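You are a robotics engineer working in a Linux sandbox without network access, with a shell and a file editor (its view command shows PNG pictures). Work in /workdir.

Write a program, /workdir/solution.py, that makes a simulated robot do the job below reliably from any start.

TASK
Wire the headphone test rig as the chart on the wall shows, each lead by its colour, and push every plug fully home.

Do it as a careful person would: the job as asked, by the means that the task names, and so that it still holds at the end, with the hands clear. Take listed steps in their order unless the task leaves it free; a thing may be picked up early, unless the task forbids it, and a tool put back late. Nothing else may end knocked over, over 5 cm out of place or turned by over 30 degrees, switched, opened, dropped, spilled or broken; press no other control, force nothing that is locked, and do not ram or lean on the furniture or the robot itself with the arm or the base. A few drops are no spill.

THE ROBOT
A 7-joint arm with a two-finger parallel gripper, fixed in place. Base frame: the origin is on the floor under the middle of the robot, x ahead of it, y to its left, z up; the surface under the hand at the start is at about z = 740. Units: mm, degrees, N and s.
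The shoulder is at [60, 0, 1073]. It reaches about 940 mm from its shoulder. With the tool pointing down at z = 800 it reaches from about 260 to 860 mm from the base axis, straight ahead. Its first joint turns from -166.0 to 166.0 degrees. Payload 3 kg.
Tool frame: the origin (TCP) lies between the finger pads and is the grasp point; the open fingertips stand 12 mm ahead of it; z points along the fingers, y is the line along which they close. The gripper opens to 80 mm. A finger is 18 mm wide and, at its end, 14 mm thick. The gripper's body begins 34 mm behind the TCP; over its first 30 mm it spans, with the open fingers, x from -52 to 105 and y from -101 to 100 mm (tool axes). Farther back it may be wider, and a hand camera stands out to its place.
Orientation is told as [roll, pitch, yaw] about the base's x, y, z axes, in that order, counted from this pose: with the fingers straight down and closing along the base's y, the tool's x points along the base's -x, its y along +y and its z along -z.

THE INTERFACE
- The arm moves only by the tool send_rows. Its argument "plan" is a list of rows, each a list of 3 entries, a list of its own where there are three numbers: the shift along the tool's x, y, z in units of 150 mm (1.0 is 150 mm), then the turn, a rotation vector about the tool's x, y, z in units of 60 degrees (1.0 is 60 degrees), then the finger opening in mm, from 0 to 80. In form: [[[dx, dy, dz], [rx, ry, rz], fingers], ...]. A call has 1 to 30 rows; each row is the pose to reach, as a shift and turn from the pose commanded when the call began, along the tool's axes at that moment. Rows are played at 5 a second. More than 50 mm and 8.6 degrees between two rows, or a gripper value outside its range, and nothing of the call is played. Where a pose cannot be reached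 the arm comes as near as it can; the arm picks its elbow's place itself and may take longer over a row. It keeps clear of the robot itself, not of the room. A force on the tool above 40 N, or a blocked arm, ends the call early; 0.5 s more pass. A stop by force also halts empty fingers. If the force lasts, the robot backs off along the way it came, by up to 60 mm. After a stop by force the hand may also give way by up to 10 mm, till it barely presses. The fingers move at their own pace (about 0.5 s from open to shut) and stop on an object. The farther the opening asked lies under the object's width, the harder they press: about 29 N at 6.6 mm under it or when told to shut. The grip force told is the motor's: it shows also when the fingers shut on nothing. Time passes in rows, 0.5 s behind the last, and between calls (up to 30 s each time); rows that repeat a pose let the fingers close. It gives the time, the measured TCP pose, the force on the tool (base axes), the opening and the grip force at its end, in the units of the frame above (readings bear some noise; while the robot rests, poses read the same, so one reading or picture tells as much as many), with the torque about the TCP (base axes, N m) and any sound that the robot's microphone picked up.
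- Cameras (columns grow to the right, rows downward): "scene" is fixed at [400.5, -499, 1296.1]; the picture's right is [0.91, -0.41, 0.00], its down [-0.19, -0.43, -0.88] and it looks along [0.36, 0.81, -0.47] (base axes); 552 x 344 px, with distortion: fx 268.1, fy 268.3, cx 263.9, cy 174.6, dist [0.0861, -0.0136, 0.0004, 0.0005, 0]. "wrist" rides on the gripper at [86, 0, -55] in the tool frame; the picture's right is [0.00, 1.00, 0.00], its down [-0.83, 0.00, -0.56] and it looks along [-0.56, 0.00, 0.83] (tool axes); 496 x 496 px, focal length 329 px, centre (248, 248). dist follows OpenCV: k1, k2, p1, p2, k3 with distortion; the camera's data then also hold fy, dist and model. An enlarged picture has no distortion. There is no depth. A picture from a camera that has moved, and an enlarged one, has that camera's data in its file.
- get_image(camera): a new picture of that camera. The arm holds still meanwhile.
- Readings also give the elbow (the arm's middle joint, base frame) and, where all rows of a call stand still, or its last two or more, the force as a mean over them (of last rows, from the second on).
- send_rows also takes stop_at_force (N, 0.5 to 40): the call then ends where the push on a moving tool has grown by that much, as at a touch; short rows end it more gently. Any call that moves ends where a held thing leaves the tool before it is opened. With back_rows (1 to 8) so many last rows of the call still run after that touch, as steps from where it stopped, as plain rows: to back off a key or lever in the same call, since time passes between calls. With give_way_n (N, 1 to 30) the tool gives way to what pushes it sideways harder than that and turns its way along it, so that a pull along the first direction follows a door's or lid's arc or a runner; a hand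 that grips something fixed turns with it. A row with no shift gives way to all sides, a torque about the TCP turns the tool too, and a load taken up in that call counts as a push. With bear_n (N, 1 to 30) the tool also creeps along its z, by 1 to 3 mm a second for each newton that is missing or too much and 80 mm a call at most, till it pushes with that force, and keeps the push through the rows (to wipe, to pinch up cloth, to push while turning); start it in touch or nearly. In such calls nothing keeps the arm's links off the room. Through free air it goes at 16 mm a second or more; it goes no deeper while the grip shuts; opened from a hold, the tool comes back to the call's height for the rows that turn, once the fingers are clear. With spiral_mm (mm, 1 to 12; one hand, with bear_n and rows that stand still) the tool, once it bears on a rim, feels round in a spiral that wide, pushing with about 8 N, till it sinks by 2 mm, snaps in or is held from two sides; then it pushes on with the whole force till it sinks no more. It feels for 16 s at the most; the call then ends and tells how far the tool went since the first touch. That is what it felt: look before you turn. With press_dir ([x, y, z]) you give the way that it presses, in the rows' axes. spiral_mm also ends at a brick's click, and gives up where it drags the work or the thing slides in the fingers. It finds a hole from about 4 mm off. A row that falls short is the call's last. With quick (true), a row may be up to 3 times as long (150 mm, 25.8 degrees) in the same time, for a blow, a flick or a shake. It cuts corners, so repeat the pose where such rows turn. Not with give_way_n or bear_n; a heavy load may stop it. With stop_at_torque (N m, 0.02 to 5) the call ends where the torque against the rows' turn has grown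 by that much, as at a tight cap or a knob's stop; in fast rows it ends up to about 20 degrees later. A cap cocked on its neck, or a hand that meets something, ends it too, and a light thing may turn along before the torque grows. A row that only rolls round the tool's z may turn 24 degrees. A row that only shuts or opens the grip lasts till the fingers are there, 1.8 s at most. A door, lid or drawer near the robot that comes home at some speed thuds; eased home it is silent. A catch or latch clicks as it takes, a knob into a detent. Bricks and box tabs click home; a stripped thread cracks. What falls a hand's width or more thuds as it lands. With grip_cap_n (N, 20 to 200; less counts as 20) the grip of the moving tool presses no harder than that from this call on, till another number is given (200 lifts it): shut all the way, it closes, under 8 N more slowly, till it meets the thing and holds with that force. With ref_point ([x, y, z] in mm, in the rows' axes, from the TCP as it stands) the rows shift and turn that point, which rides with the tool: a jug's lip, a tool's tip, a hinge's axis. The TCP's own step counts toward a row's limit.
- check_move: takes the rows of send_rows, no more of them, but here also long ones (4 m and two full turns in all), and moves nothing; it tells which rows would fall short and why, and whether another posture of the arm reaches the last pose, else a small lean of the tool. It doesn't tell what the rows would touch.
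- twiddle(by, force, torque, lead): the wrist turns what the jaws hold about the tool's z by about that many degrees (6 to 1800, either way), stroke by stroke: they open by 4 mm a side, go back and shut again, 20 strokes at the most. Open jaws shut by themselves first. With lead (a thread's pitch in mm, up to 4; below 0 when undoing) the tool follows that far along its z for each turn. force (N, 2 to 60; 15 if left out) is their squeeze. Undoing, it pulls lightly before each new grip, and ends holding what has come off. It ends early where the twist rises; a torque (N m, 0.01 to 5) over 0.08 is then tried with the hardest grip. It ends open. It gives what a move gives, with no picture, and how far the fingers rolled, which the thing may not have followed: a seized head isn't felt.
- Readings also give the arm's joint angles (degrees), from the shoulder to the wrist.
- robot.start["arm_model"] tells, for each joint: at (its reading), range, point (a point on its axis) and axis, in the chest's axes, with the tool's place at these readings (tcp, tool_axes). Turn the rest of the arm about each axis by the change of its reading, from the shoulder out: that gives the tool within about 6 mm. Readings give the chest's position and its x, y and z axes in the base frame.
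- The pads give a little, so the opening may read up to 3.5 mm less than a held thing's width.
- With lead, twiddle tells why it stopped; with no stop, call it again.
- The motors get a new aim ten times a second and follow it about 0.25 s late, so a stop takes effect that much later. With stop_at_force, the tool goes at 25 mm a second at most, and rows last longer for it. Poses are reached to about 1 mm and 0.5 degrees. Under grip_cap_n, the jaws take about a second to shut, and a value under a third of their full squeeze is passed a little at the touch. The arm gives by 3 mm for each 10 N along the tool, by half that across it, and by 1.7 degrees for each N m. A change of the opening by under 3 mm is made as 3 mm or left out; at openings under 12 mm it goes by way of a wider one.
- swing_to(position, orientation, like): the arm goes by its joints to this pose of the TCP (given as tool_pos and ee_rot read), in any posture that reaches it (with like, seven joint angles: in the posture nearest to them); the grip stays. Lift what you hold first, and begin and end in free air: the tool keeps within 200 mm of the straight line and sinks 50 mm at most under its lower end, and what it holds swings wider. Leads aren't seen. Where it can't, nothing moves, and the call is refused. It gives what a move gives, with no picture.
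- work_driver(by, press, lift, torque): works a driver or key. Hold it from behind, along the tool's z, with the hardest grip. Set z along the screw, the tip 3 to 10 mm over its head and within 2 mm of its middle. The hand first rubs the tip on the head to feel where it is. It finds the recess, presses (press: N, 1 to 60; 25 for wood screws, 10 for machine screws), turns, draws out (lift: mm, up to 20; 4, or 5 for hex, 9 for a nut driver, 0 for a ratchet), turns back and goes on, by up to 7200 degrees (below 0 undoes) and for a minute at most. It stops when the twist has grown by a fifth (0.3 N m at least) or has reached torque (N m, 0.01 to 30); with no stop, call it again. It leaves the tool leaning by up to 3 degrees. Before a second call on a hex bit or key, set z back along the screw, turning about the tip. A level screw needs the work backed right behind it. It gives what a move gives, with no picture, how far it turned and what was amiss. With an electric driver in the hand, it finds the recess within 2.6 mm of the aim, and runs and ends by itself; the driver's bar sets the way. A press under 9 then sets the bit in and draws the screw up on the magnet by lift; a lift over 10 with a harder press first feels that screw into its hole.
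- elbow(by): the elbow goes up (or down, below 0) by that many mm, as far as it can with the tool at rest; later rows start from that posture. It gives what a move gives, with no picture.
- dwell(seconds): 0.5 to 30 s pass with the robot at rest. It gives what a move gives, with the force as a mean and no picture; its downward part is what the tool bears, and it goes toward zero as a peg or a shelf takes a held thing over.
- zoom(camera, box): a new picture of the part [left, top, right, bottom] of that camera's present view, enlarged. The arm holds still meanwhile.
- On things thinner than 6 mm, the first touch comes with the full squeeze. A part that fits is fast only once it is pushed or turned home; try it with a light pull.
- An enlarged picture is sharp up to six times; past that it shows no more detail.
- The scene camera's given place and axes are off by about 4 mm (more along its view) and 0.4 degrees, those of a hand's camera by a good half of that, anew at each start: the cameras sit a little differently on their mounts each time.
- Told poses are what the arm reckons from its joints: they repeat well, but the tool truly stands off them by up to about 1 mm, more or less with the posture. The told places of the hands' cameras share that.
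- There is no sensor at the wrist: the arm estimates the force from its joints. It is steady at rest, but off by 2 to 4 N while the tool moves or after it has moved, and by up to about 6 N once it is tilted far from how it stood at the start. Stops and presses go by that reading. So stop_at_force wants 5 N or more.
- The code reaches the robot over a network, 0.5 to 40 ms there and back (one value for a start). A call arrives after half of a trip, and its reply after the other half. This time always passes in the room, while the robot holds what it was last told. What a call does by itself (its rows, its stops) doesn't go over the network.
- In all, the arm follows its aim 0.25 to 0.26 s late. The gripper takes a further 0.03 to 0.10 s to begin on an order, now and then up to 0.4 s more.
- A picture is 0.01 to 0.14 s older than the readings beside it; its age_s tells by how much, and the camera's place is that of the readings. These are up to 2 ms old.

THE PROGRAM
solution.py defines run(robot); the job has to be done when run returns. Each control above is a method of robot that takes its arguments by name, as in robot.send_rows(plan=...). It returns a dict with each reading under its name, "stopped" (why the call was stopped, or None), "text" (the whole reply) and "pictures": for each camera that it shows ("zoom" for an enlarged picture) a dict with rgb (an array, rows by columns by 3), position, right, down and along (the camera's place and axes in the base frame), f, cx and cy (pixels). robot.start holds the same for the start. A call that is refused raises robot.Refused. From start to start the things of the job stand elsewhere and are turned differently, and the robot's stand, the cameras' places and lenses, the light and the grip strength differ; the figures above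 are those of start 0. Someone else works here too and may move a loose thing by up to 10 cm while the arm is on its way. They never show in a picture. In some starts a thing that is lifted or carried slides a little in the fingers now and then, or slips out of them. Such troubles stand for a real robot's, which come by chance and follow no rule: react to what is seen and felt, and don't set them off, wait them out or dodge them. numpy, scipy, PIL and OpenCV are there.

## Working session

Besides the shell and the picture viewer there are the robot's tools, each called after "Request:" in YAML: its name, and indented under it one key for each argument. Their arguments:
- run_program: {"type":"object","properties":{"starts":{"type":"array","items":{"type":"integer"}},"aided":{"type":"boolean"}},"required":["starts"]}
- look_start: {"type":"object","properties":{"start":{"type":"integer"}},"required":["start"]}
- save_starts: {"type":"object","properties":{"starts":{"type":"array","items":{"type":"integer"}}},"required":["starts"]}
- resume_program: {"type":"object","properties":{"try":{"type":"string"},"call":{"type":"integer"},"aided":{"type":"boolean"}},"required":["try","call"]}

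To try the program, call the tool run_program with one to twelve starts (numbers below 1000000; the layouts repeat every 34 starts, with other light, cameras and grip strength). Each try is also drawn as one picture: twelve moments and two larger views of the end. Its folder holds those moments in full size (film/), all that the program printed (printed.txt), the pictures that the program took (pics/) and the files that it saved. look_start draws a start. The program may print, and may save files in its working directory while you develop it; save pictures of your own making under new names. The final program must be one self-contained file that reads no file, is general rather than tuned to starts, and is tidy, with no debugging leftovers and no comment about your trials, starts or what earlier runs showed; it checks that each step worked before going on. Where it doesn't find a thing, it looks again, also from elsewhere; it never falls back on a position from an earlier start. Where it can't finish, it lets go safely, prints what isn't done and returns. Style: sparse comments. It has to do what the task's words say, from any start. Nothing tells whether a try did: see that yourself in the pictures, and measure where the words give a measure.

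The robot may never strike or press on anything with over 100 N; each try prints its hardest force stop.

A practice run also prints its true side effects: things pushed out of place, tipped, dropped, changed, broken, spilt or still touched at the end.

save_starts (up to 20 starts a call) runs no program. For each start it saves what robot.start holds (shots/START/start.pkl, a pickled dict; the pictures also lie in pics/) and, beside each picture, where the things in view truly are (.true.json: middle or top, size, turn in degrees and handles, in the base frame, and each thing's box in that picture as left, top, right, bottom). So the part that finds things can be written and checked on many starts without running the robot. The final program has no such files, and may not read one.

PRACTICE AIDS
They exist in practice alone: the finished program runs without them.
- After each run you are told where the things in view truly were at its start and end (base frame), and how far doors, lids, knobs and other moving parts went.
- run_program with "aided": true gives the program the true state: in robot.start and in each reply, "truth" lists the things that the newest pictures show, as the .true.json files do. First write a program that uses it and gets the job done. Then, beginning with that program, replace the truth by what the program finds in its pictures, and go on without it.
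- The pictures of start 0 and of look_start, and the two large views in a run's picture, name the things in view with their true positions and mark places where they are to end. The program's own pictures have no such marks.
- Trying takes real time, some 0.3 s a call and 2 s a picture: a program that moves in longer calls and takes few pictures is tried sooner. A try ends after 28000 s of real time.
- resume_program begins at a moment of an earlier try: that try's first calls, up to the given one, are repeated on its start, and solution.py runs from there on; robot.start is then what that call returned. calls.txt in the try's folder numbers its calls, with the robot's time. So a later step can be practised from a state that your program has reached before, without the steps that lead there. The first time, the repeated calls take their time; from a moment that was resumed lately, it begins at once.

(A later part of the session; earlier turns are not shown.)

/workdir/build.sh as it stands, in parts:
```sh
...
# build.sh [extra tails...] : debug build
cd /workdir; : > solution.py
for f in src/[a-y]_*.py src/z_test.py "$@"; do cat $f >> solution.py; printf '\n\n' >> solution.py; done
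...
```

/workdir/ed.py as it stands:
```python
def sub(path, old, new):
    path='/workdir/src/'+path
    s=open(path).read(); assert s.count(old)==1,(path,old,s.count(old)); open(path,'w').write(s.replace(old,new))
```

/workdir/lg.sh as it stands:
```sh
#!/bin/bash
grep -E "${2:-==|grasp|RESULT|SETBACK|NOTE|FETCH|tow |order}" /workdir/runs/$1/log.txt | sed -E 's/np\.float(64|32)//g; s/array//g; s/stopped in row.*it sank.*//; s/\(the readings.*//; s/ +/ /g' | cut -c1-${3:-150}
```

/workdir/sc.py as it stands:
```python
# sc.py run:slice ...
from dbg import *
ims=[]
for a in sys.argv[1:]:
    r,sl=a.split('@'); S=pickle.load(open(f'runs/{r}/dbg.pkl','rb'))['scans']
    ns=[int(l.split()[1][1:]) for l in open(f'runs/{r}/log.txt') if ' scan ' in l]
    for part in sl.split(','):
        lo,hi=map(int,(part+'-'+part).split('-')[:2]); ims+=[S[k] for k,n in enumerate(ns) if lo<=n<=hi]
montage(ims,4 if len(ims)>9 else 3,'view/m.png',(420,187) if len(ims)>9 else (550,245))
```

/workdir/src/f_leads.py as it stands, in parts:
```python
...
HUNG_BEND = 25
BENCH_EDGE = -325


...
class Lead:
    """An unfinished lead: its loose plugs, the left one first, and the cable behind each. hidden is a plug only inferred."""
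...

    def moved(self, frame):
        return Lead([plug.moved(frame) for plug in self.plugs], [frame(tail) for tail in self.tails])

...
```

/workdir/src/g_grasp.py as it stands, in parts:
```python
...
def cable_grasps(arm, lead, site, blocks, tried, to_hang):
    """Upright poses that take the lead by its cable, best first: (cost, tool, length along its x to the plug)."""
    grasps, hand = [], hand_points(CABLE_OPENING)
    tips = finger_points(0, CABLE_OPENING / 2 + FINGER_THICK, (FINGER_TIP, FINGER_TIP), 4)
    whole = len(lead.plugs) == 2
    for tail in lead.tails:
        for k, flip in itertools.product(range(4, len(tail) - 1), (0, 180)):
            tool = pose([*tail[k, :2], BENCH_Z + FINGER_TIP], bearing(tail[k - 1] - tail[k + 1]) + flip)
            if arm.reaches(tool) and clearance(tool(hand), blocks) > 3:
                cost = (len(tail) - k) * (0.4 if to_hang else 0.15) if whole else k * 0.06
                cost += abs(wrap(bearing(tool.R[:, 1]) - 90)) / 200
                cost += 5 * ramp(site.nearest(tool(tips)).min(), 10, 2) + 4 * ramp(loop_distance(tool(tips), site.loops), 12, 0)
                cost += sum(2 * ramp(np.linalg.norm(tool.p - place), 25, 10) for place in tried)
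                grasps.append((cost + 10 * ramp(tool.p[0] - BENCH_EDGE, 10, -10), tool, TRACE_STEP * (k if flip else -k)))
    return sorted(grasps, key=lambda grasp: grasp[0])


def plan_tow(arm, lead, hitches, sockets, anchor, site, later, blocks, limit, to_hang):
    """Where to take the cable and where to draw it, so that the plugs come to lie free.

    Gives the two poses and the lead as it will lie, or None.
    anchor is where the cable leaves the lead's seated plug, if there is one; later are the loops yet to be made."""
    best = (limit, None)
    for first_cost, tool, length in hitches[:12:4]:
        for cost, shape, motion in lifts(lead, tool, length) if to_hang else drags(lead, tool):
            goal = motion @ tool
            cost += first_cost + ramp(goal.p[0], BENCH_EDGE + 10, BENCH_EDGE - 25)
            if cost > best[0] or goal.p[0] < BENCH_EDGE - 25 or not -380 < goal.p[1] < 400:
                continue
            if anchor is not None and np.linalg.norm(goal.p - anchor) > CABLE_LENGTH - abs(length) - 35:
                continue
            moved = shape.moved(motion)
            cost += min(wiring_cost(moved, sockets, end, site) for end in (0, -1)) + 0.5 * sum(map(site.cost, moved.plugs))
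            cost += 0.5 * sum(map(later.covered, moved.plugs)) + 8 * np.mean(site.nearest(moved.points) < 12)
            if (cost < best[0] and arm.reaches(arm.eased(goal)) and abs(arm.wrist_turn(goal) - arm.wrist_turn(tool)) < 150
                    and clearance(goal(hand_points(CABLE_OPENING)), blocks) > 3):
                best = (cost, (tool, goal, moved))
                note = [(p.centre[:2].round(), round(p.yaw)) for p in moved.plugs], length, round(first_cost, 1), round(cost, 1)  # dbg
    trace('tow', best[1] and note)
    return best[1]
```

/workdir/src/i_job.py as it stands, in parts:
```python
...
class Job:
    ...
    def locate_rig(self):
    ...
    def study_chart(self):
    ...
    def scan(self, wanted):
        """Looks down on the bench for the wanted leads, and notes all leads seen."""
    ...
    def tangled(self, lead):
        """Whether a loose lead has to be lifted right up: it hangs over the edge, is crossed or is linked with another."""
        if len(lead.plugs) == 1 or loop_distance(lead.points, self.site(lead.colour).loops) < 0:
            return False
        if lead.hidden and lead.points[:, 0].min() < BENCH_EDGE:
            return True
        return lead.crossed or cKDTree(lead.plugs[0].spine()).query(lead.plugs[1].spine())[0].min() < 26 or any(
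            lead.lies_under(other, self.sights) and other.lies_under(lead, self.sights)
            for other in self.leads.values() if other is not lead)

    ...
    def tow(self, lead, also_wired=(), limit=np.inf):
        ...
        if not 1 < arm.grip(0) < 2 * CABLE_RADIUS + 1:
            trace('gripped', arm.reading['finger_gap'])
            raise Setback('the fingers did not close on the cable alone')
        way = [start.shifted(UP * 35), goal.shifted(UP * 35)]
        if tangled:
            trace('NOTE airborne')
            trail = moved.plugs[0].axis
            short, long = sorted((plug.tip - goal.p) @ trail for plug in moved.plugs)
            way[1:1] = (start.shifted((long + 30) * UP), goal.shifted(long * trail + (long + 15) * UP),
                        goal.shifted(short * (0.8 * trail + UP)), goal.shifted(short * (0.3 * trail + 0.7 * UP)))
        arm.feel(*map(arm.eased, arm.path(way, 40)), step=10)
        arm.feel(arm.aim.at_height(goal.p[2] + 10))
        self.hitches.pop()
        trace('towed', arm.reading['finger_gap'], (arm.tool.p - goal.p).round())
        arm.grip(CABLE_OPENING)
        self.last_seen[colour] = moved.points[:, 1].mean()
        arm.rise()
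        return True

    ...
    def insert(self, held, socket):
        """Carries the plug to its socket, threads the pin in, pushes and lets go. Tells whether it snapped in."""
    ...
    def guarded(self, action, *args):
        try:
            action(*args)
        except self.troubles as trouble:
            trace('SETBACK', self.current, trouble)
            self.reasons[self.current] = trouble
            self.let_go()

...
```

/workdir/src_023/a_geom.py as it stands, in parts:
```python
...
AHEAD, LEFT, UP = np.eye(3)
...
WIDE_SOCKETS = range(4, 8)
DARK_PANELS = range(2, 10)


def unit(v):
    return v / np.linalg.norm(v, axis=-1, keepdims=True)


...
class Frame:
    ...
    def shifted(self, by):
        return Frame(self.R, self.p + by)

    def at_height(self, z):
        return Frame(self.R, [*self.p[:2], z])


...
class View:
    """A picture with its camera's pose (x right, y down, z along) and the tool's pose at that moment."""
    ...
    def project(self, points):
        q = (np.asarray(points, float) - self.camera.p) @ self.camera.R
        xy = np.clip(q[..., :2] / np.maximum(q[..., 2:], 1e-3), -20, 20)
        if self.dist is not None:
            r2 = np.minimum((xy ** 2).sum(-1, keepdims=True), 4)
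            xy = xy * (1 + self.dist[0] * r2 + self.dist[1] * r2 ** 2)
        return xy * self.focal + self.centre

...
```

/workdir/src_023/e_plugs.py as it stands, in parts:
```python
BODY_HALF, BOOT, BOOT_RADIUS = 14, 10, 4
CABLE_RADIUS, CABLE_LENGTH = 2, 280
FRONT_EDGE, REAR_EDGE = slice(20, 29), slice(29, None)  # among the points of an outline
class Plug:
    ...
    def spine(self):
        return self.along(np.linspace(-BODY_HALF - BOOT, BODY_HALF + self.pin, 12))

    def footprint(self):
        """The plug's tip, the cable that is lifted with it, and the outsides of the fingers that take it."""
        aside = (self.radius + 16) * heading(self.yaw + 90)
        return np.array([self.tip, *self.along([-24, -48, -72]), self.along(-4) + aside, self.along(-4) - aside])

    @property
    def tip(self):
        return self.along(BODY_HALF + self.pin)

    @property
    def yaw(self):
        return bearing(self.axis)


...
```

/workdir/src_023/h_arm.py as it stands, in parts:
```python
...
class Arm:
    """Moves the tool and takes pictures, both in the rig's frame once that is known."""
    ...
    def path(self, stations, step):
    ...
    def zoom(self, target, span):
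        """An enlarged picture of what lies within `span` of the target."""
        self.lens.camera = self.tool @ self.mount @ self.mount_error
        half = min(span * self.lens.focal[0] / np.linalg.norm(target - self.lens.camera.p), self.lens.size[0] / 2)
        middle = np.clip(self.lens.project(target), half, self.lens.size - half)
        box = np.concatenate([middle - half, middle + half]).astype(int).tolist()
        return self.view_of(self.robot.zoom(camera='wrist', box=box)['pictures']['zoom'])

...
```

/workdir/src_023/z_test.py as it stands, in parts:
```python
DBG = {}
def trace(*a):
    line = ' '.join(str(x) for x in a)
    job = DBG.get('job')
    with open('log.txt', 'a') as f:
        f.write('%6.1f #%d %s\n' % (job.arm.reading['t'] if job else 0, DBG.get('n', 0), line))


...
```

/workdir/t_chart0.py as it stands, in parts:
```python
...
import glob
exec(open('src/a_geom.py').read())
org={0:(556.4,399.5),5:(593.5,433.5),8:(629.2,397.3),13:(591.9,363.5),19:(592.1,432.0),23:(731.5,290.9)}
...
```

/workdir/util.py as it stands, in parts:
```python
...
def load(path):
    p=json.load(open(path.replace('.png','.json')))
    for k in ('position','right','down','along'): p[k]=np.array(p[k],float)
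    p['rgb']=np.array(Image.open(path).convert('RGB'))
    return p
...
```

```bash
cd /workdir && cat > p.py <<'EOF'
import sys; sys.path.insert(0,'/workdir')
from ed import sub
sub('g_grasp.py', '''    for tail in lead.tails:
        for k, flip in itertools.product(range(4, len(tail) - 1), (0, 180)):''', '''    for tail in (tail for plug, tail in zip(lead.plugs, lead.tails) if plug is not lead.hidden):
        for k, flip in itertools.product(range(4, len(tail) - 1), (0, 180)):''')
sub('g_grasp.py', '''    """Where to take the cable and where to draw it, so that the plugs come to lie free.

    Gives the two poses and the lead as it will lie, or None.
''', '''    """Gives where to take the cable, where to bring it so that the plugs come free, and the lead as it will lie; or None.

''')
sub('f_leads.py', "BENCH_EDGE = -325\n", "")
sub('a_geom.py', "DARK_PANELS = range(2, 10)\n", "DARK_PANELS = range(2, 10)\nBENCH_EDGE, BENCH_HALF = -325, 430\n")
sub('f_leads.py', '''    def moved(self, frame):
        return Lead(''', '''    @property
    def overboard(self):
        points = self.points if self.hidden else np.array([plug.tip for plug in self.plugs])
        return points[:, 0].min() < BENCH_EDGE or np.abs(points[:, 1]).max() > BENCH_HALF

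    def moved(self, frame):
        return Lead(''')
sub('i_job.py', '''        if lead.hidden and lead.points[:, 0].min() < BENCH_EDGE:
            return True
        return lead.crossed or cKDTree(lead.plugs[0].spine()).query(lead.plugs[1].spine())[0].min() < 26 or any(
''', '''        apart = cKDTree(lead.plugs[0].spine()).query(lead.plugs[1].spine())[0].min()
        return lead.overboard or lead.crossed or apart < 26 or any(
''')
EOF
python3 p.py; grep -n -A22 "^def find_plugs" src/e_plugs.py
cat > src/zz_exp.py <<'EOF'


def exp_work(self):
    self.locate_rig()
    self.study_chart()
    self.tangled = lambda lead: True
    for colour in list(self.wiring) + list(self.wiring)[:2]:
        self.scan(list(self.wiring))
        trace('FAULT state', {c: [(p.centre[:2].round(), round(p.yaw)) for p in l.plugs] for c, l in self.leads.items() if c == self.current})
        if colour in self.leads:
            self.guarded(self.tow, self.leads[colour])
    self.scan(list(self.wiring))
    trace('FAULT state', {c: [(p.centre[:2].round(), round(p.yaw)) for p in l.plugs] for c, l in self.leads.items() if c == self.current})


Job.work = exp_work
EOF
./build.sh src/zz_exp.py
```

```text
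88:def find_plugs(tints, kind):
89-    """The plugs of one colour that lie on the bench in this view, best first."""
90-    view = tints.view
91-    grid = plane_grid(np.arange(-340, 160, 1.5), np.arange(-520, 480, 1.5), [BENCH_Z + kind.radius])
92-    thick = cv2.blur(tints.at(kind.colour, grid), (5, 5))
93-    places = grid[(thick > 0.65) & (cv2.blur(thick, (21, 21)) < 0.85)]
94-    places = places[view.shows(places, 10) & ((places[:, 0] < -4) | (np.abs(places[:, 1]) > RIG_HALF + 4))]
95-    yaws = np.array([heading(yaw) for yaw in range(0, 360, 10)])
96-    centres, axes = np.repeat(places, len(yaws), 0), np.tile(yaws, (len(places), 1))
97-    body, tail = plug_scores(tints, kind, centres, axes)
98-    score = np.where((body > 0.6) & (tail > 0.35), body + 0.5 * tail, 0)
99-    plugs = []
100-    while score.any():
101-        best = score.argmax()
102-        plugs.append(kind.at(centres[best], axes[best]))
103-        trace('  found', kind.colour, centres[best].round(), round(plugs[-1].yaw), body[best].round(2), tail[best].round(2))
104-        offset = centres - centres[best]
105-        score[np.hypot(offset @ axes[best] / 2.5, offset @ np.cross(UP, axes[best])) < 9] = 0
106-    return plugs
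107-
108-
109-def outline(plug, view, swell=0.0):
110-    """The body's sides and front, and where the cable enters the boot: (points, ways along, ways out of the colour)."""
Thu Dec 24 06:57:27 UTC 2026
```

Request:
run_program:
  starts: [122,106]
  aided: true

```text
start 122: the program ran to its end; ended at 510 s after 172 calls; force stops 0; side effects: none; picture: runs/024_start122/film.png
truly, at the start (base frame, mm): white lead middle [360.0, 302.0, 745.0]; white plug middle [412.0, 396.0, 746.0], turned -44.0 degrees; white plug middle [437.0, 354.0, 746.0], turned -36.0 degrees; red lead middle [294.0, 434.0, 743.0]; blue lead middle [522.0, 106.0, 743.0]; blue plug middle [562.0, 207.0, 747.0], turned -36.0 degrees; blue plug middle [605.0, 176.0, 747.0], turned -36.0 degrees; yellow lead middle [428.0, 270.0, 744.0]; yellow plug middle [515.0, 336.0, 747.0], turned -63.0 degrees; yellow plug middle [536.0, 288.0, 747.0], turned -67.0 degrees; green lead middle [729.0, -79.0, 743.0]; green plug middle [760.0, 18.0, 746.0], turned -33.0 degrees; green plug middle [803.0, -10.0, 746.0], turned -33.0 degrees; orange lead middle [694.0, -1.0, 743.0]; orange plug middle [710.0, 99.0, 746.0], turned -24.0 degrees; orange plug middle [757.0, 78.0, 746.0], turned -24.0 degrees
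truly, at the end (base frame, mm): white lead middle [306.0, 346.0, 743.0]; white plug middle [355.0, 434.0, 746.0], turned -8.0 degrees; red lead middle [255.0, 314.0, 744.0]; blue lead middle [518.0, 53.0, 743.0]; blue plug middle [525.0, 170.0, 748.0], turned -22.0 degrees; blue plug middle [599.0, 127.0, 748.0], turned -23.0 degrees; yellow lead middle [351.0, 214.0, 746.0]; yellow plug middle [442.0, 267.0, 748.0], turned -71.0 degrees; yellow plug middle [379.0, 300.0, 748.0], turned 1.0 degrees; green lead middle [576.0, 80.0, 744.0]; green plug middle [545.0, 195.0, 746.0], turned -8.0 degrees; green plug middle [699.0, 117.0, 746.0], turned -65.0 degrees; orange lead middle [696.0, -54.0, 743.0]; orange plug middle [702.0, 49.0, 746.0], turned -27.0 degrees; orange plug middle [759.0, 24.0, 746.0], turned -19.0 degrees
Not done: the white lead is not fully plugged in (it lies badly).
Not done: the red lead is not fully plugged in (it lies badly).
Not done: the blue lead is not fully plugged in (it lies badly).
Not done: the yellow lead is not fully plugged in (it lies badly).
Not done: the green lead is not fully plugged in (it lies badly).
Not done: the orange lead is not fully plugged in (it lies badly).
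seated 0

start 106: the program ran to its end; ended at 530 s after 180 calls; force stops 0; side effects: none; picture: runs/024_start106/film.png
truly, at the start (base frame, mm): white lead middle [422.0, 334.0, 743.0]; white plug middle [499.0, 399.0, 746.0], turned -65.0 degrees; white plug middle [522.0, 352.0, 746.0], turned -65.0 degrees; red lead middle [321.0, 317.0, 743.0]; red plug middle [356.0, 412.0, 746.0], turned -34.0 degrees; red plug middle [398.0, 383.0, 746.0], turned -37.0 degrees; blue lead middle [610.0, 184.0, 744.0]; blue plug middle [698.0, 249.0, 747.0], turned -67.0 degrees; blue plug middle [716.0, 201.0, 747.0], turned -65.0 degrees; yellow lead middle [564.0, 200.0, 744.0]; yellow plug middle [565.0, 309.0, 747.0], turned -15.0 degrees; yellow plug middle [616.0, 297.0, 747.0], turned -15.0 degrees; green lead middle [783.0, -83.0, 743.0]; green plug middle [819.0, 12.0, 746.0], turned -36.0 degrees; green plug middle [861.0, -18.0, 746.0], turned -36.0 degrees; orange lead middle [641.0, 53.0, 743.0]
truly, at the end (base frame, mm): white lead middle [379.0, 344.0, 745.0]; white plug middle [449.0, 422.0, 746.0], turned -59.0 degrees; white plug middle [483.0, 352.0, 748.0], turned -71.0 degrees; red lead middle [340.0, 348.0, 744.0]; red plug middle [429.0, 425.0, 746.0], turned -61.0 degrees; red plug middle [430.0, 339.0, 746.0], turned -62.0 degrees; blue lead middle [465.0, 263.0, 743.0]; blue plug middle [466.0, 373.0, 747.0], turned -21.0 degrees; blue plug middle [568.0, 331.0, 748.0], turned -52.0 degrees; yellow lead middle [580.0, 146.0, 744.0]; yellow plug middle [647.0, 229.0, 748.0], turned -57.0 degrees; yellow plug middle [669.0, 203.0, 748.0], turned -41.0 degrees; green lead middle [764.0, -90.0, 743.0]; orange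 lead middle [593.0, 52.0, 745.0]; orange plug middle [671.0, 115.0, 747.0], turned -60.0 degrees; orange plug middle [621.0, 130.0, 747.0], turned -1.0 degrees
Not done: the white lead is not fully plugged in (it lies badly).
Not done: the red lead is not fully plugged in (it lies badly).
Not done: the blue lead is not fully plugged in (it lies badly).
Not done: the yellow lead is not fully plugged in (it lies badly).
Not done: the green lead is not fully plugged in (it lies badly).
Not done: the orange lead is not fully plugged in (it lies badly).
seated 0
```

```bash
cd /workdir && for s in 122 106; do ./lg.sh 024_start$s " tow |FETCH|FAULT|SETB|NOTE \[|towed"; done; python3 sc.py 024_start122@0-999 024_start106@0-999
```

```text
 21.9 #15 FAULT state {}
 21.9 #15 tow ([(([-155., 244.]), 0), (([-147., 172.]), 0)], -136, (1.0), (1.9))
 21.9 #15 FETCH white [-262. 188.] [-290. 208.] 38 90
 57.5 #25 towed 3.0 [ 0. -0. 10.]
 76.3 #33 FAULT state {'white': [(([-165., 270.]), 14), (([-130., 185.]), 6)]}
 76.3 #33 tow ([(([-144., 378.]), 15), (([-118., 310.]), 15)], -136, (1.1), (3.0))
 76.3 #33 FETCH red [-216. 328.] [-265. 308.] 57 105
 115.0 #43 towed 3.0 [ 0. -1. 10.]
 134.0 #51 FAULT state {'red': [(([-151., 401.]), 30), (([-124., 362.]), 41)]}
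 134.0 #51 tow ([(([-209., -46.]), 30), (([-180., -112.]), 30)], -136, (1.1), (1.4))
 134.0 #51 FETCH blue [-284. -108.] [-315. -148.] -52 -60
 171.4 #61 towed 2.6 [-1. 0. 10.]
 189.7 #69 FAULT state {'blue': [(([-195., -44.]), 22), (([-173., -127.]), 21)]}
 189.7 #69 tow ([(([-180., 93.]), -30), (([-209., 27.]), -30)], -136, (1.0), (1.6))
 189.7 #69 FETCH yellow [-245. 129.] [-315. 129.] 43 60
 227.0 #79 towed 2.6 [ 0. -0. 10.]
 253.1 #91 FAULT state {'yellow': [(([-184., 92.]), -26), (([-204., 147.]), 45)]}
 253.1 #91 tow ([(([-144., -69.]), 15), (([-118., -136.]), 15)], -136, (1.1), (4.2))
 253.1 #91 FETCH green [-276. -358.] [-265. -138.] 63 105
 300.2 #101 towed 3.0 [ 0. -0. 10.]
 324.3 #111 FAULT state {'green': [(([-154., -38.]), 36), (([-101., -200.]), -21)]}
 324.3 #111 tow ([(([-190., -229.]), 45), (([-144., -285.]), 45)], -136, (1.0), (1.3))
 324.3 #111 FETCH orange [-236. -315.] [-265. -355.] -36 -45
 360.6 #121 towed 3.0 [ 0. 0. 10.]
 384.3 #131 FAULT state {'orange': [(([-147., -251.]), 18), (([-124., -310.]), 26)]}
 384.3 #131 tow ([(([-144., 288.]), 15), (([-118., 221.]), 15)], -136, (1.2), (2.0))
 384.3 #131 FETCH white [-298. 199.] [-265. 219.] 80 105
 425.0 #141 towed 2.6 [-0. -0. 10.]
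 448.7 #151 FAULT state {'white': [(([-157., 319.]), 27), (([-118., 267.]), 37)]}
 448.7 #151 tow ([(([-216., 325.]), 30), (([-173., 266.]), 30)], 136, (1.2), (4.8))
 448.7 #151 FETCH red [-269. 306.] [-315. 226.] -81 -60
 484.9 #161 towed 2.6 [-1. 0. 10.]
 504.7 #169 FAULT state {'red': [(([-229., 341.]), 42), (([-178., 296.]), 46)]}
 25.3 #17 FAULT state {}
 25.3 #17 tow ([(([-209., 185.]), 30), (([-180., 119.]), 30)], -136, (1.2), (1.9))
 25.3 #17 FETCH white [-252. 202.] [-315. 82.] -72 -60
 59.4 #27 towed 3.1 [-0. -0. 9.]
 82.8 #37 FAULT state {'white': [(([-217., 227.]), 55), (([-164., 67.]), 0)]}
 82.8 #37 tow ([(([-228., 367.]), 45), (([-206., 288.]), 45)], -120, (2.5), (3.5))
 82.8 #37 FETCH red [-315. 230.] [-315. 230.] -15 -45
 122.2 #47 towed 2.7 [-0. 0. 10.]
 144.5 #57 FAULT state {'red': [(([-190., 327.]), 19), (([-184., 256.]), 22)]}
 144.5 #57 tow ([(([-144., 185.]), 15), (([-118., 117.]), 15)], -136, (4.6), (6.6))
 144.5 #57 FETCH blue [-209. -5.] [-265. 115.] 36 105
 186.4 #67 towed 2.7 [ 0. 0. 10.]
 211.4 #77 FAULT state {'blue': [(([-146., 194.]), 18), (([-98., 95.]), -8)]}
 211.4 #77 tow ([(([-136., 6.]), 15), (([-126., -66.]), 15)], -136, (0.9), (1.9))
 211.4 #77 FETCH yellow [-224. -46.] [-265. -66.] -28 -75
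 249.3 #87 towed 2.7 [ 0. 0. 10.]
 271.1 #97 FAULT state {'yellow': [(([-116., -30.]), -14), (([-120., -69.]), 13)]}
 271.1 #97 tow ([(([-215., -249.]), 45), (([-169., -305.]), 45)], -136, (1.0), (1.0))
 271.1 #97 FETCH green [-286. -375.] [-290. -375.] -44 -45
 310.0 #107 towed 2.7 [ 0. -1. 10.]
 330.7 #117 FAULT state {'green': [(([-175., -272.]), 22), (([-148., -333.]), 28)]}
 330.7 #117 tow ([(([-194., -171.]), -45), (([-240., -227.]), -45)], -136, (0.9), (1.2))
 330.7 #117 FETCH orange [-284. -121.] [-315. -101.] 26 45
 367.6 #127 towed 2.7 [1. 0. 9.]
 393.9 #139 FAULT state {'orange': [(([-172., -130.]), -16), (([-197., -87.]), 47)]}
 393.9 #139 tow ([(([-129., 309.]), 15), (([-133., 234.]), 15)], -128, (1.8), (3.8))
 393.9 #139 FETCH white [-314. 75.] [-265. 235.] -38 -75
 440.2 #149 towed 2.7 [ 0. 0. 10.]
 463.4 #159 FAULT state {'white': [(([-107., 243.]), -17), (([-135., 169.]), -25)]}
 463.4 #159 tow ([(([-123., 300.]), 0), (([-179., 228.]), 0)], -112, (3.3), (5.1))
 463.4 #159 FETCH red [-314. 224.] [-290. 264.] -24 -90
 505.4 #169 towed 2.7 [-0. 0. 10.]
 523.5 #177 FAULT state {'red': [(([-123., 259.]), -14), (([-182., 198.]), -18)]}
```

View /workdir/view/m.png

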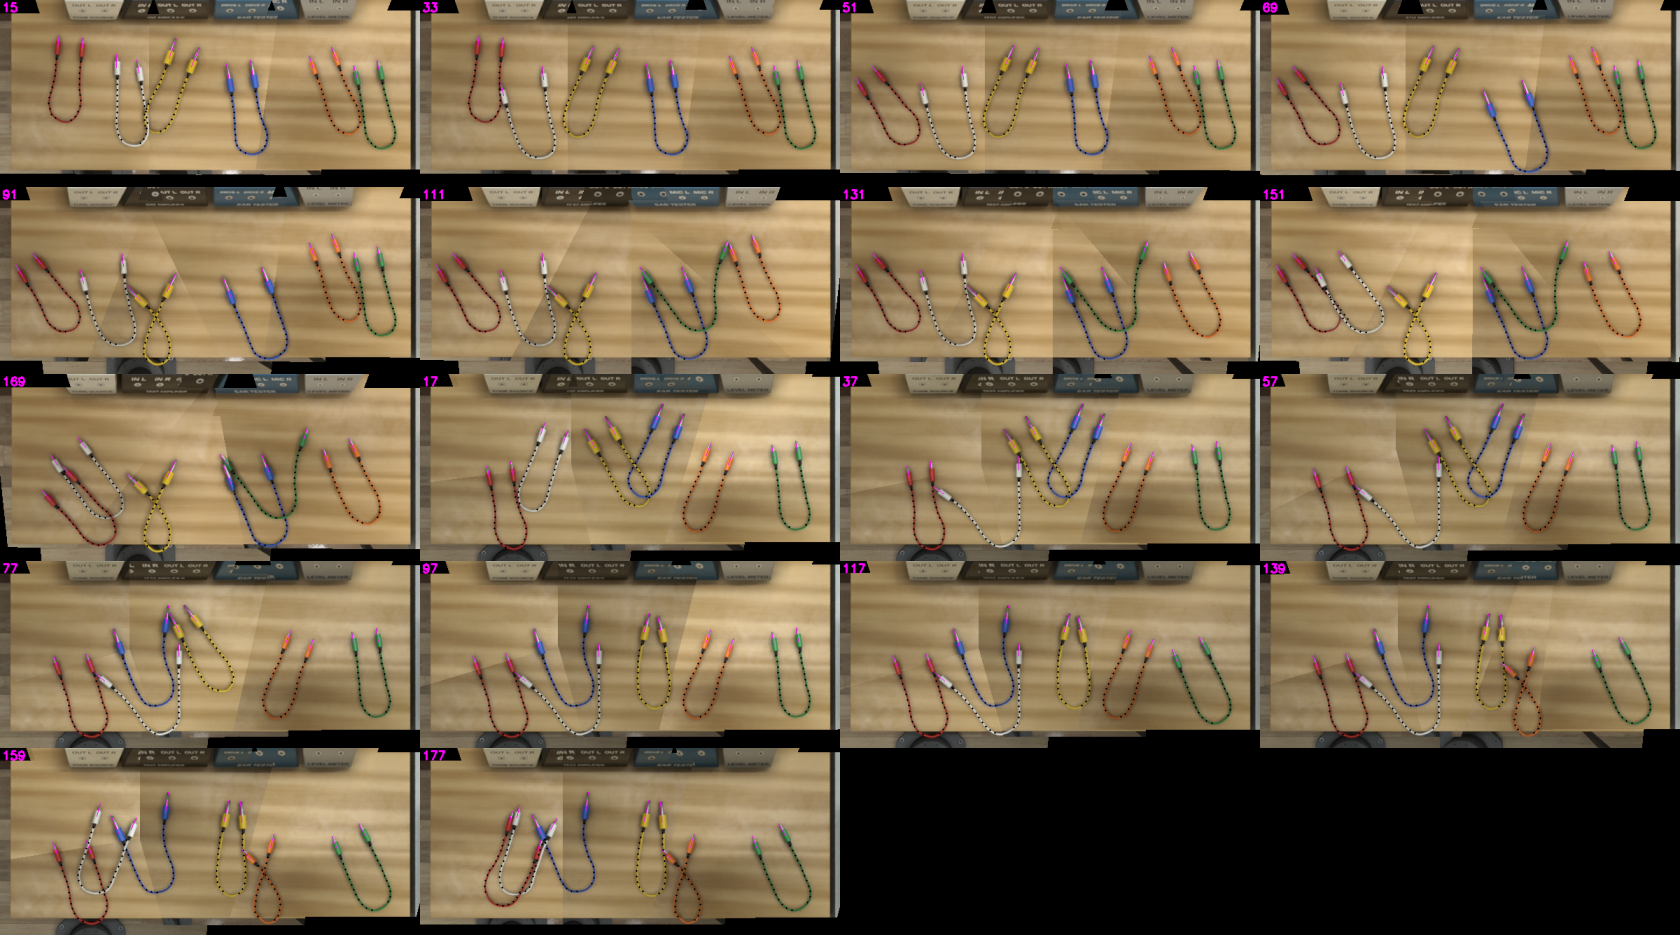

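```bash
cd /workdir && cat > p.py <<'EOF'
import sys; sys.path.insert(0,'/workdir')
from ed import sub
sub('e_plugs.py', "CABLE_RADIUS, CABLE_LENGTH = 2, 280", "CABLE_RADIUS, CABLE_LENGTH = 2, 304")
sub('g_grasp.py', "CABLE_LENGTH - abs(length) - 35", "CABLE_LENGTH - abs(length) - 60")
sub('i_job.py', '''            way[1:1] = (start.shifted((long + 30) * UP), goal.shifted(long * trail + (long + 15) * UP),
                        goal.shifted(short * (0.8 * trail + UP)), goal.shifted(short * (0.3 * trail + 0.7 * UP)))
''', '''            descent = (long + 30, long + 20), (short - 55, short - 15), (0.25 * short, 0.62 * short)
            way[1:1] = [start.shifted((long + 20) * UP)] + [goal.shifted(ahead * trail + high * UP) for ahead, high in descent]
''')
EOF
python3 p.py
cat > src/zz_exp.py <<'EOF'


_feel = Arm.feel


def exp_feel(self, *stations, **kw):
    if len(stations) < 12:
        return _feel(self, *stations, **kw)
    zs = np.array([s.p[2] for s in stations])
    top = np.nonzero(zs > zs.max() - 1)[0]
    cuts = [0, top[0] + 1, top[-1] + 1, top[-1] + 4, top[-1] + 7, len(stations)]
    for a, b in zip(cuts, cuts[1:]):
        if b > a:
            _feel(self, *stations[a:b], **kw)
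        scene = View(self.robot.start['pictures']['scene'])
        u, v = scene.project((self.rig @ self.tool).at_height(840).p)
        u, v = np.clip(u, 45, 500), np.clip(v, 45, 295)
        rgb = self.robot._r.zoom(camera='scene', box=[int(u - 45), int(v - 45), int(u + 45), int(v + 45)])['pictures']['zoom']['rgb']
        DBG.setdefault('hang', []).append(cv2.resize(np.array(rgb), (200, 200), interpolation=cv2.INTER_AREA))
    return True


def exp_work(self):
    self.locate_rig()
    self.study_chart()
    self.tangled = lambda lead: True
    for colour in list(self.wiring) + [None]:
        self.scan(list(self.wiring))
        trace('FAULT gaps', {c: round(float((l.tails[1][-1] - l.tails[0][-1]) @ unit(l.tails[0][-1] - l.tails[0][-2]))) for c, l in self.leads.items()})
        trace('FAULT state', {c: [(p.centre[:2].round(), round(p.yaw)) for p in l.plugs] for c, l in self.leads.items() if c == self.current})
        if colour in self.leads:
            self.guarded(self.tow, self.leads[colour])


Job.work, Arm.feel = exp_work, exp_feel
EOF
./build.sh src/zz_exp.py
```

```text
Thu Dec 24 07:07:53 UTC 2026
```

Request:
run_program:
  starts: [122,106]
  aided: true

```text
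start 122: the program ran to its end; ended at 420 s after 179 calls; force stops 1, the hardest at 40 N; side effects: none; picture: runs/025_start122/film.png
truly, at the start (base frame, mm): white lead middle [360.0, 302.0, 745.0]; white plug middle [412.0, 396.0, 746.0], turned -44.0 degrees; white plug middle [437.0, 354.0, 746.0], turned -36.0 degrees; red lead middle [294.0, 434.0, 743.0]; blue lead middle [522.0, 106.0, 743.0]; blue plug middle [562.0, 207.0, 747.0], turned -36.0 degrees; blue plug middle [605.0, 176.0, 747.0], turned -36.0 degrees; yellow lead middle [428.0, 270.0, 744.0]; yellow plug middle [515.0, 336.0, 747.0], turned -63.0 degrees; yellow plug middle [536.0, 288.0, 747.0], turned -67.0 degrees; green lead middle [729.0, -79.0, 743.0]; green plug middle [760.0, 18.0, 746.0], turned -33.0 degrees; green plug middle [803.0, -10.0, 746.0], turned -33.0 degrees; orange lead middle [694.0, -1.0, 743.0]; orange plug middle [710.0, 99.0, 746.0], turned -24.0 degrees; orange plug middle [757.0, 78.0, 746.0], turned -24.0 degrees
truly, at the end (base frame, mm): white lead middle [303.0, 283.0, 743.0]; white plug middle [340.0, 376.0, 746.0], turned -46.0 degrees; white plug middle [396.0, 335.0, 746.0], turned -42.0 degrees; red lead middle [216.0, 366.0, 743.0]; blue lead middle [528.0, 32.0, 743.0]; blue plug middle [498.0, 139.0, 748.0], turned -2.0 degrees; blue plug middle [564.0, 136.0, 748.0], turned 0.0 degrees; yellow lead middle [403.0, 239.0, 744.0]; yellow plug middle [504.0, 264.0, 748.0], turned -94.0 degrees; yellow plug middle [512.0, 219.0, 748.0], turned -87.0 degrees; green lead middle [621.0, 27.0, 743.0]; green plug middle [619.0, 132.0, 746.0], turned -18.0 degrees; green plug middle [690.0, 106.0, 746.0], turned -22.0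 degrees; orange lead middle [713.0, -67.0, 743.0]; orange plug middle [702.0, 39.0, 746.0], turned -18.0 degrees; orange plug middle [786.0, 12.0, 746.0], turned -20.0 degrees
Not done: the white lead is not fully plugged in (it lies badly).
Not done: the red lead is not fully plugged in (it lies badly).
Not done: the blue lead is not fully plugged in (it lies badly).
Not done: the yellow lead is not fully plugged in (it lies badly).
Not done: the green lead is not fully plugged in (it lies badly).
Not done: the orange lead is not fully plugged in (it lies badly).
seated 0

start 106: the program ran to its end; ended at 426 s after 178 calls; force stops 0; side effects: none; picture: runs/025_start106/film.png
truly, at the start (base frame, mm): white lead middle [422.0, 334.0, 743.0]; white plug middle [499.0, 399.0, 746.0], turned -65.0 degrees; white plug middle [522.0, 352.0, 746.0], turned -65.0 degrees; red lead middle [321.0, 317.0, 743.0]; red plug middle [356.0, 412.0, 746.0], turned -34.0 degrees; red plug middle [398.0, 383.0, 746.0], turned -37.0 degrees; blue lead middle [610.0, 184.0, 744.0]; blue plug middle [698.0, 249.0, 747.0], turned -67.0 degrees; blue plug middle [716.0, 201.0, 747.0], turned -65.0 degrees; yellow lead middle [564.0, 200.0, 744.0]; yellow plug middle [565.0, 309.0, 747.0], turned -15.0 degrees; yellow plug middle [616.0, 297.0, 747.0], turned -15.0 degrees; green lead middle [783.0, -83.0, 743.0]; green plug middle [819.0, 12.0, 746.0], turned -36.0 degrees; green plug middle [861.0, -18.0, 746.0], turned -36.0 degrees; orange lead middle [641.0, 53.0, 743.0]
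truly, at the end (base frame, mm): white lead middle [408.0, 279.0, 743.0]; white plug middle [489.0, 357.0, 746.0], turned -65.0 degrees; white plug middle [512.0, 259.0, 746.0], turned -74.0 degrees; red lead middle [311.0, 341.0, 743.0]; red plug middle [358.0, 450.0, 746.0], turned -37.0 degrees; red plug middle [418.0, 342.0, 746.0], turned -70.0 degrees; blue lead middle [573.0, 160.0, 743.0]; blue plug middle [661.0, 215.0, 748.0], turned -75.0 degrees; blue plug middle [686.0, 170.0, 748.0], turned -73.0 degrees; yellow lead middle [510.0, 176.0, 746.0]; yellow plug middle [630.0, 190.0, 748.0], turned 106.0 degrees; yellow plug middle [583.0, 247.0, 748.0], turned 113.0 degrees; green lead middle [748.0, -98.0, 743.0]; green plug middle [745.0, 7.0, 746.0], turned -19.0 degrees; green plug middle [813.0, -18.0, 746.0], turned -17.0 degrees; orange lead middle [577.0, 60.0, 743.0]
Not done: the white lead is not fully plugged in (it lies badly).
Not done: the red lead is not fully plugged in (it lies badly).
Not done: the blue lead is not fully plugged in (it lies badly).
Not done: the yellow lead is not fully plugged in (it lies badly).
Not done: the green lead is not fully plugged in (it lies badly).
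Not done: the orange lead is not fully plugged in (it lies badly).
seated 0
```

```bash
cd /workdir && for s in 122 106; do ./lg.sh 025_start$s " tow |FETCH|FAULT|SETB|NOTE \[|down" | grep -v "state {}"; done; python3 - <<'EOF'
from dbg import *
ims=[];H=[]
for s in (122,106):
    D=pickle.load(open(f'runs/025_start{s}/dbg.pkl','rb')); ims+=[D['scans'][3],D['scans'][-1]]; H+=D['hang']
top=np.hstack([cv2.resize(i,(450,200)) for i in ims])
H=[cv2.resize(h,(120,120),interpolation=cv2.INTER_AREA) for h in H]
H+=[H[0]*0]*(-len(H)%15)
rows=[np.hstack(H[k:k+15]) for k in range(0,len(H),15)]
from PIL import Image
Image.fromarray(np.vstack([top]+rows).astype(np.uint8)).save('view/m.png')
EOF
```

```text
 23.4 #15 FAULT gaps {'blue': -2, 'green': 0, 'orange': -2, 'white': 7, 'yellow': -5, 'red': -4}
 23.4 #15 tow ([(([-168., 234.]), 0), (([-160., 162.]), 0)], -148, (1.1), (2.0))
 23.4 #15 FETCH white [-268. 178.] [-315. 198.] 60 90
 32.1 #20 down 0.0 [0. 0.4 0.5] [2.6 2.2 1.1]
 88.4 #37 FAULT gaps {'white': 3, 'red': -5, 'yellow': -3, 'blue': -2, 'orange': -2, 'green': 0}
 88.4 #37 FAULT state {'white': [(([-170., 236.]), -1), (([-159., 168.]), 3)]}
 88.4 #37 tow ([(([-168., 352.]), 0), (([-160., 280.]), 0)], -148, (1.2), (1.8))
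 88.4 #37 FETCH red [-220. 316.] [-315. 316.] 71 90
 97.5 #42 down 2.5 [ 0.7 -0.1 0.7] [ 3.7 -0.1 0.6]
 151.8 #59 FAULT gaps {'white': 2, 'red': -5, 'yellow': -2, 'blue': -2, 'orange': -1, 'green': 0}
 151.8 #59 FAULT state {'red': [(([-172., 362.]), 4), (([-167., 279.]), 2)]}
 151.8 #59 tow ([(([-231., -42.]), 45), (([-186., -99.]), 45)], -148, (1.2), (1.7))
 151.8 #59 FETCH blue [-289. -97.] [-315. -177.] -75 -45
 160.5 #64 NOTE [] stopped in row 1: the force on the tool passed its limit at 40 N 
 161.5 #64 down 0.5 [-0.2 -0.1 0.8] [ 2.6 -0.1 1.7]
 215.2 #81 FAULT gaps {'blue': -5, 'green': 0, 'orange': -2, 'white': 2, 'yellow': -3, 'red': -4}
 215.2 #81 FAULT state {'blue': [(([-234., -51.]), 43), (([-189., -100.]), 44)]}
 215.2 #81 tow ([(([-136., 57.]), -45), (([-181., 0.]), -45)], -148, (1.1), (2.0))
 215.2 #81 FETCH yellow [-252. 115.] [-265. 135.] 67 45
 224.7 #86 down 1.5 [-0.4 0.5 3.3] [-0.6 0.9 12.4]
 282.9 #103 FAULT gaps {'white': 1, 'red': -4, 'yellow': -2, 'blue': -6, 'orange': -1, 'green': 1}
 282.9 #103 FAULT state {'yellow': [(([-140., 49.]), -48), (([-167., 11.]), -42)]}
 282.9 #103 tow ([(([-149., -130.]), 30), (([-120., -196.]), 30)], -148, (1.2), (3.7))
 282.9 #103 FETCH green [-276. -378.] [-265. -238.] -73 -60
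 294.1 #108 down 1.0 [-0.4 -0.1 0.7] [1.8 0.9 2.8]
 353.9 #126 FAULT gaps {'blue': -2, 'yellow': -2, 'green': 0, 'orange': -2, 'white': 1, 'red': -5}
 353.9 #126 FAULT state {'green': [(([-146., -135.]), 26), (([-115., -203.]), 26)]}
 353.9 #126 tow ([(([-149., -258.]), 30), (([-120., -324.]), 30)], -148, (1.1), (1.4))
 353.9 #126 FETCH orange [-244. -307.] [-265. -367.] -59 -60
 363.6 #131 down 0.0 [-0.4 0.4 0.6] [-0. 1.1 1.2]
 413.8 #146 FAULT gaps {'blue': -3, 'yellow': -1, 'green': 0, 'orange': -2, 'white': 4, 'red': -6}
 413.8 #146 FAULT state {'orange': [(([-154., -259.]), 27), (([-115., -337.]), 24)]}
 28.0 #17 FAULT gaps {'blue': -1, 'green': 0, 'orange': 0, 'white': 3, 'yellow': -1, 'red': -1}
 28.0 #17 tow ([(([-123., 179.]), -15), (([-165., 116.]), -15)], -140, (2.0), (3.0))
 28.0 #17 FETCH white [-253. 206.] [-290. 186.] -88 -105
 37.5 #22 down 0.5 [0.5 0.3 1.1] [-0.6 -0.1 -0.4]
 94.8 #39 FAULT gaps {'white': 4, 'red': -1, 'yellow': -1, 'blue': -1, 'orange': 0, 'green': 0}
 94.8 #39 FAULT state {'white': [(([-127., 169.]), -20), (([-180., 83.]), -29)]}
 94.8 #39 tow ([(([-148., 348.]), 15), (([-191., 262.]), 15)], -120, (3.7), (4.2))
 94.8 #39 FETCH red [-315. 226.] [-315. 266.] -21 -75
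 102.6 #44 down 0.0 [0.1 0. 1.3] [-0.4 0.8 1.7]
 158.9 #59 FAULT gaps {'white': 2, 'red': -1, 'yellow': -1, 'blue': -1, 'orange': 0, 'green': 0}
 158.9 #59 FAULT state {'red': [(([-155., 326.]), 7), (([-189., 210.]), -26)]}
 158.9 #59 tow ([(([-114., -37.]), -15), (([-125., -108.]), -15)], 148, (6.4), (9.4))
 158.9 #59 FETCH blue [-217. -13.] [-265. -33.] -124 -105
 171.2 #64 down -0.5 [-0.4 -0.3 3.2] [-2.1 3.3 9.8]
 226.8 #81 FAULT gaps {'blue': -1, 'green': 0, 'orange': 0, 'white': 2, 'red': -1, 'yellow': -1}
 226.8 #81 FAULT state {'blue': [(([-116., -34.]), -14), (([-127., -107.]), -16)]}
 226.8 #81 tow ([(([-159., 25.]), -30), (([-160., -58.]), -30)], -132, (2.5), (4.9))
 226.8 #81 FETCH yellow [-227. -41.] [-290. 59.] -27 60
 237.0 #86 down 0.5 [ 0.4 -0.2 1.1] [-0.6 1.5 1.3]
 288.8 #101 FAULT gaps {'white': 2, 'red': -1, 'blue': -1, 'yellow': 0, 'orange': 0, 'green': 0}
 288.8 #101 FAULT state {'yellow': [(([-149., 28.]), -22), (([-155., -44.]), -29)]}
 288.8 #101 tow ([(([-199., -256.]), 30), (([-170., -322.]), 30)], -148, (1.2), (1.4))
 288.8 #101 FETCH green [-291. -364.] [-315. -364.] -76 -60
 297.5 #106 down 0.5 [0.7 0.2 1.5] [-0.1 2.4 1.2]
 353.9 #123 FAULT gaps {'blue': -1, 'yellow': 0, 'green': 0, 'orange': 0, 'white': 2, 'red': -1}
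 353.9 #123 FAULT state {'green': [(([-195., -261.]), 27), (([-164., -326.]), 28)]}
 353.9 #123 tow ([(([-186., -146.]), -45), (([-231., -203.]), -45)], -148, (1.1), (1.6))
 353.9 #123 FETCH orange [-292. -128.] [-315. -68.] 53 45
 362.6 #128 down -2.0 [0.6 0.1 0. ] [0.1 1.8 0.3]
 417.7 #145 FAULT gaps {'blue': -1, 'yellow': -1, 'green': 0, 'orange': -1, 'white': 2, 'red': -1}
 417.7 #145 FAULT state {'orange': [(([-174., -124.]), -39), (([-227., -201.]), -43)]}
```

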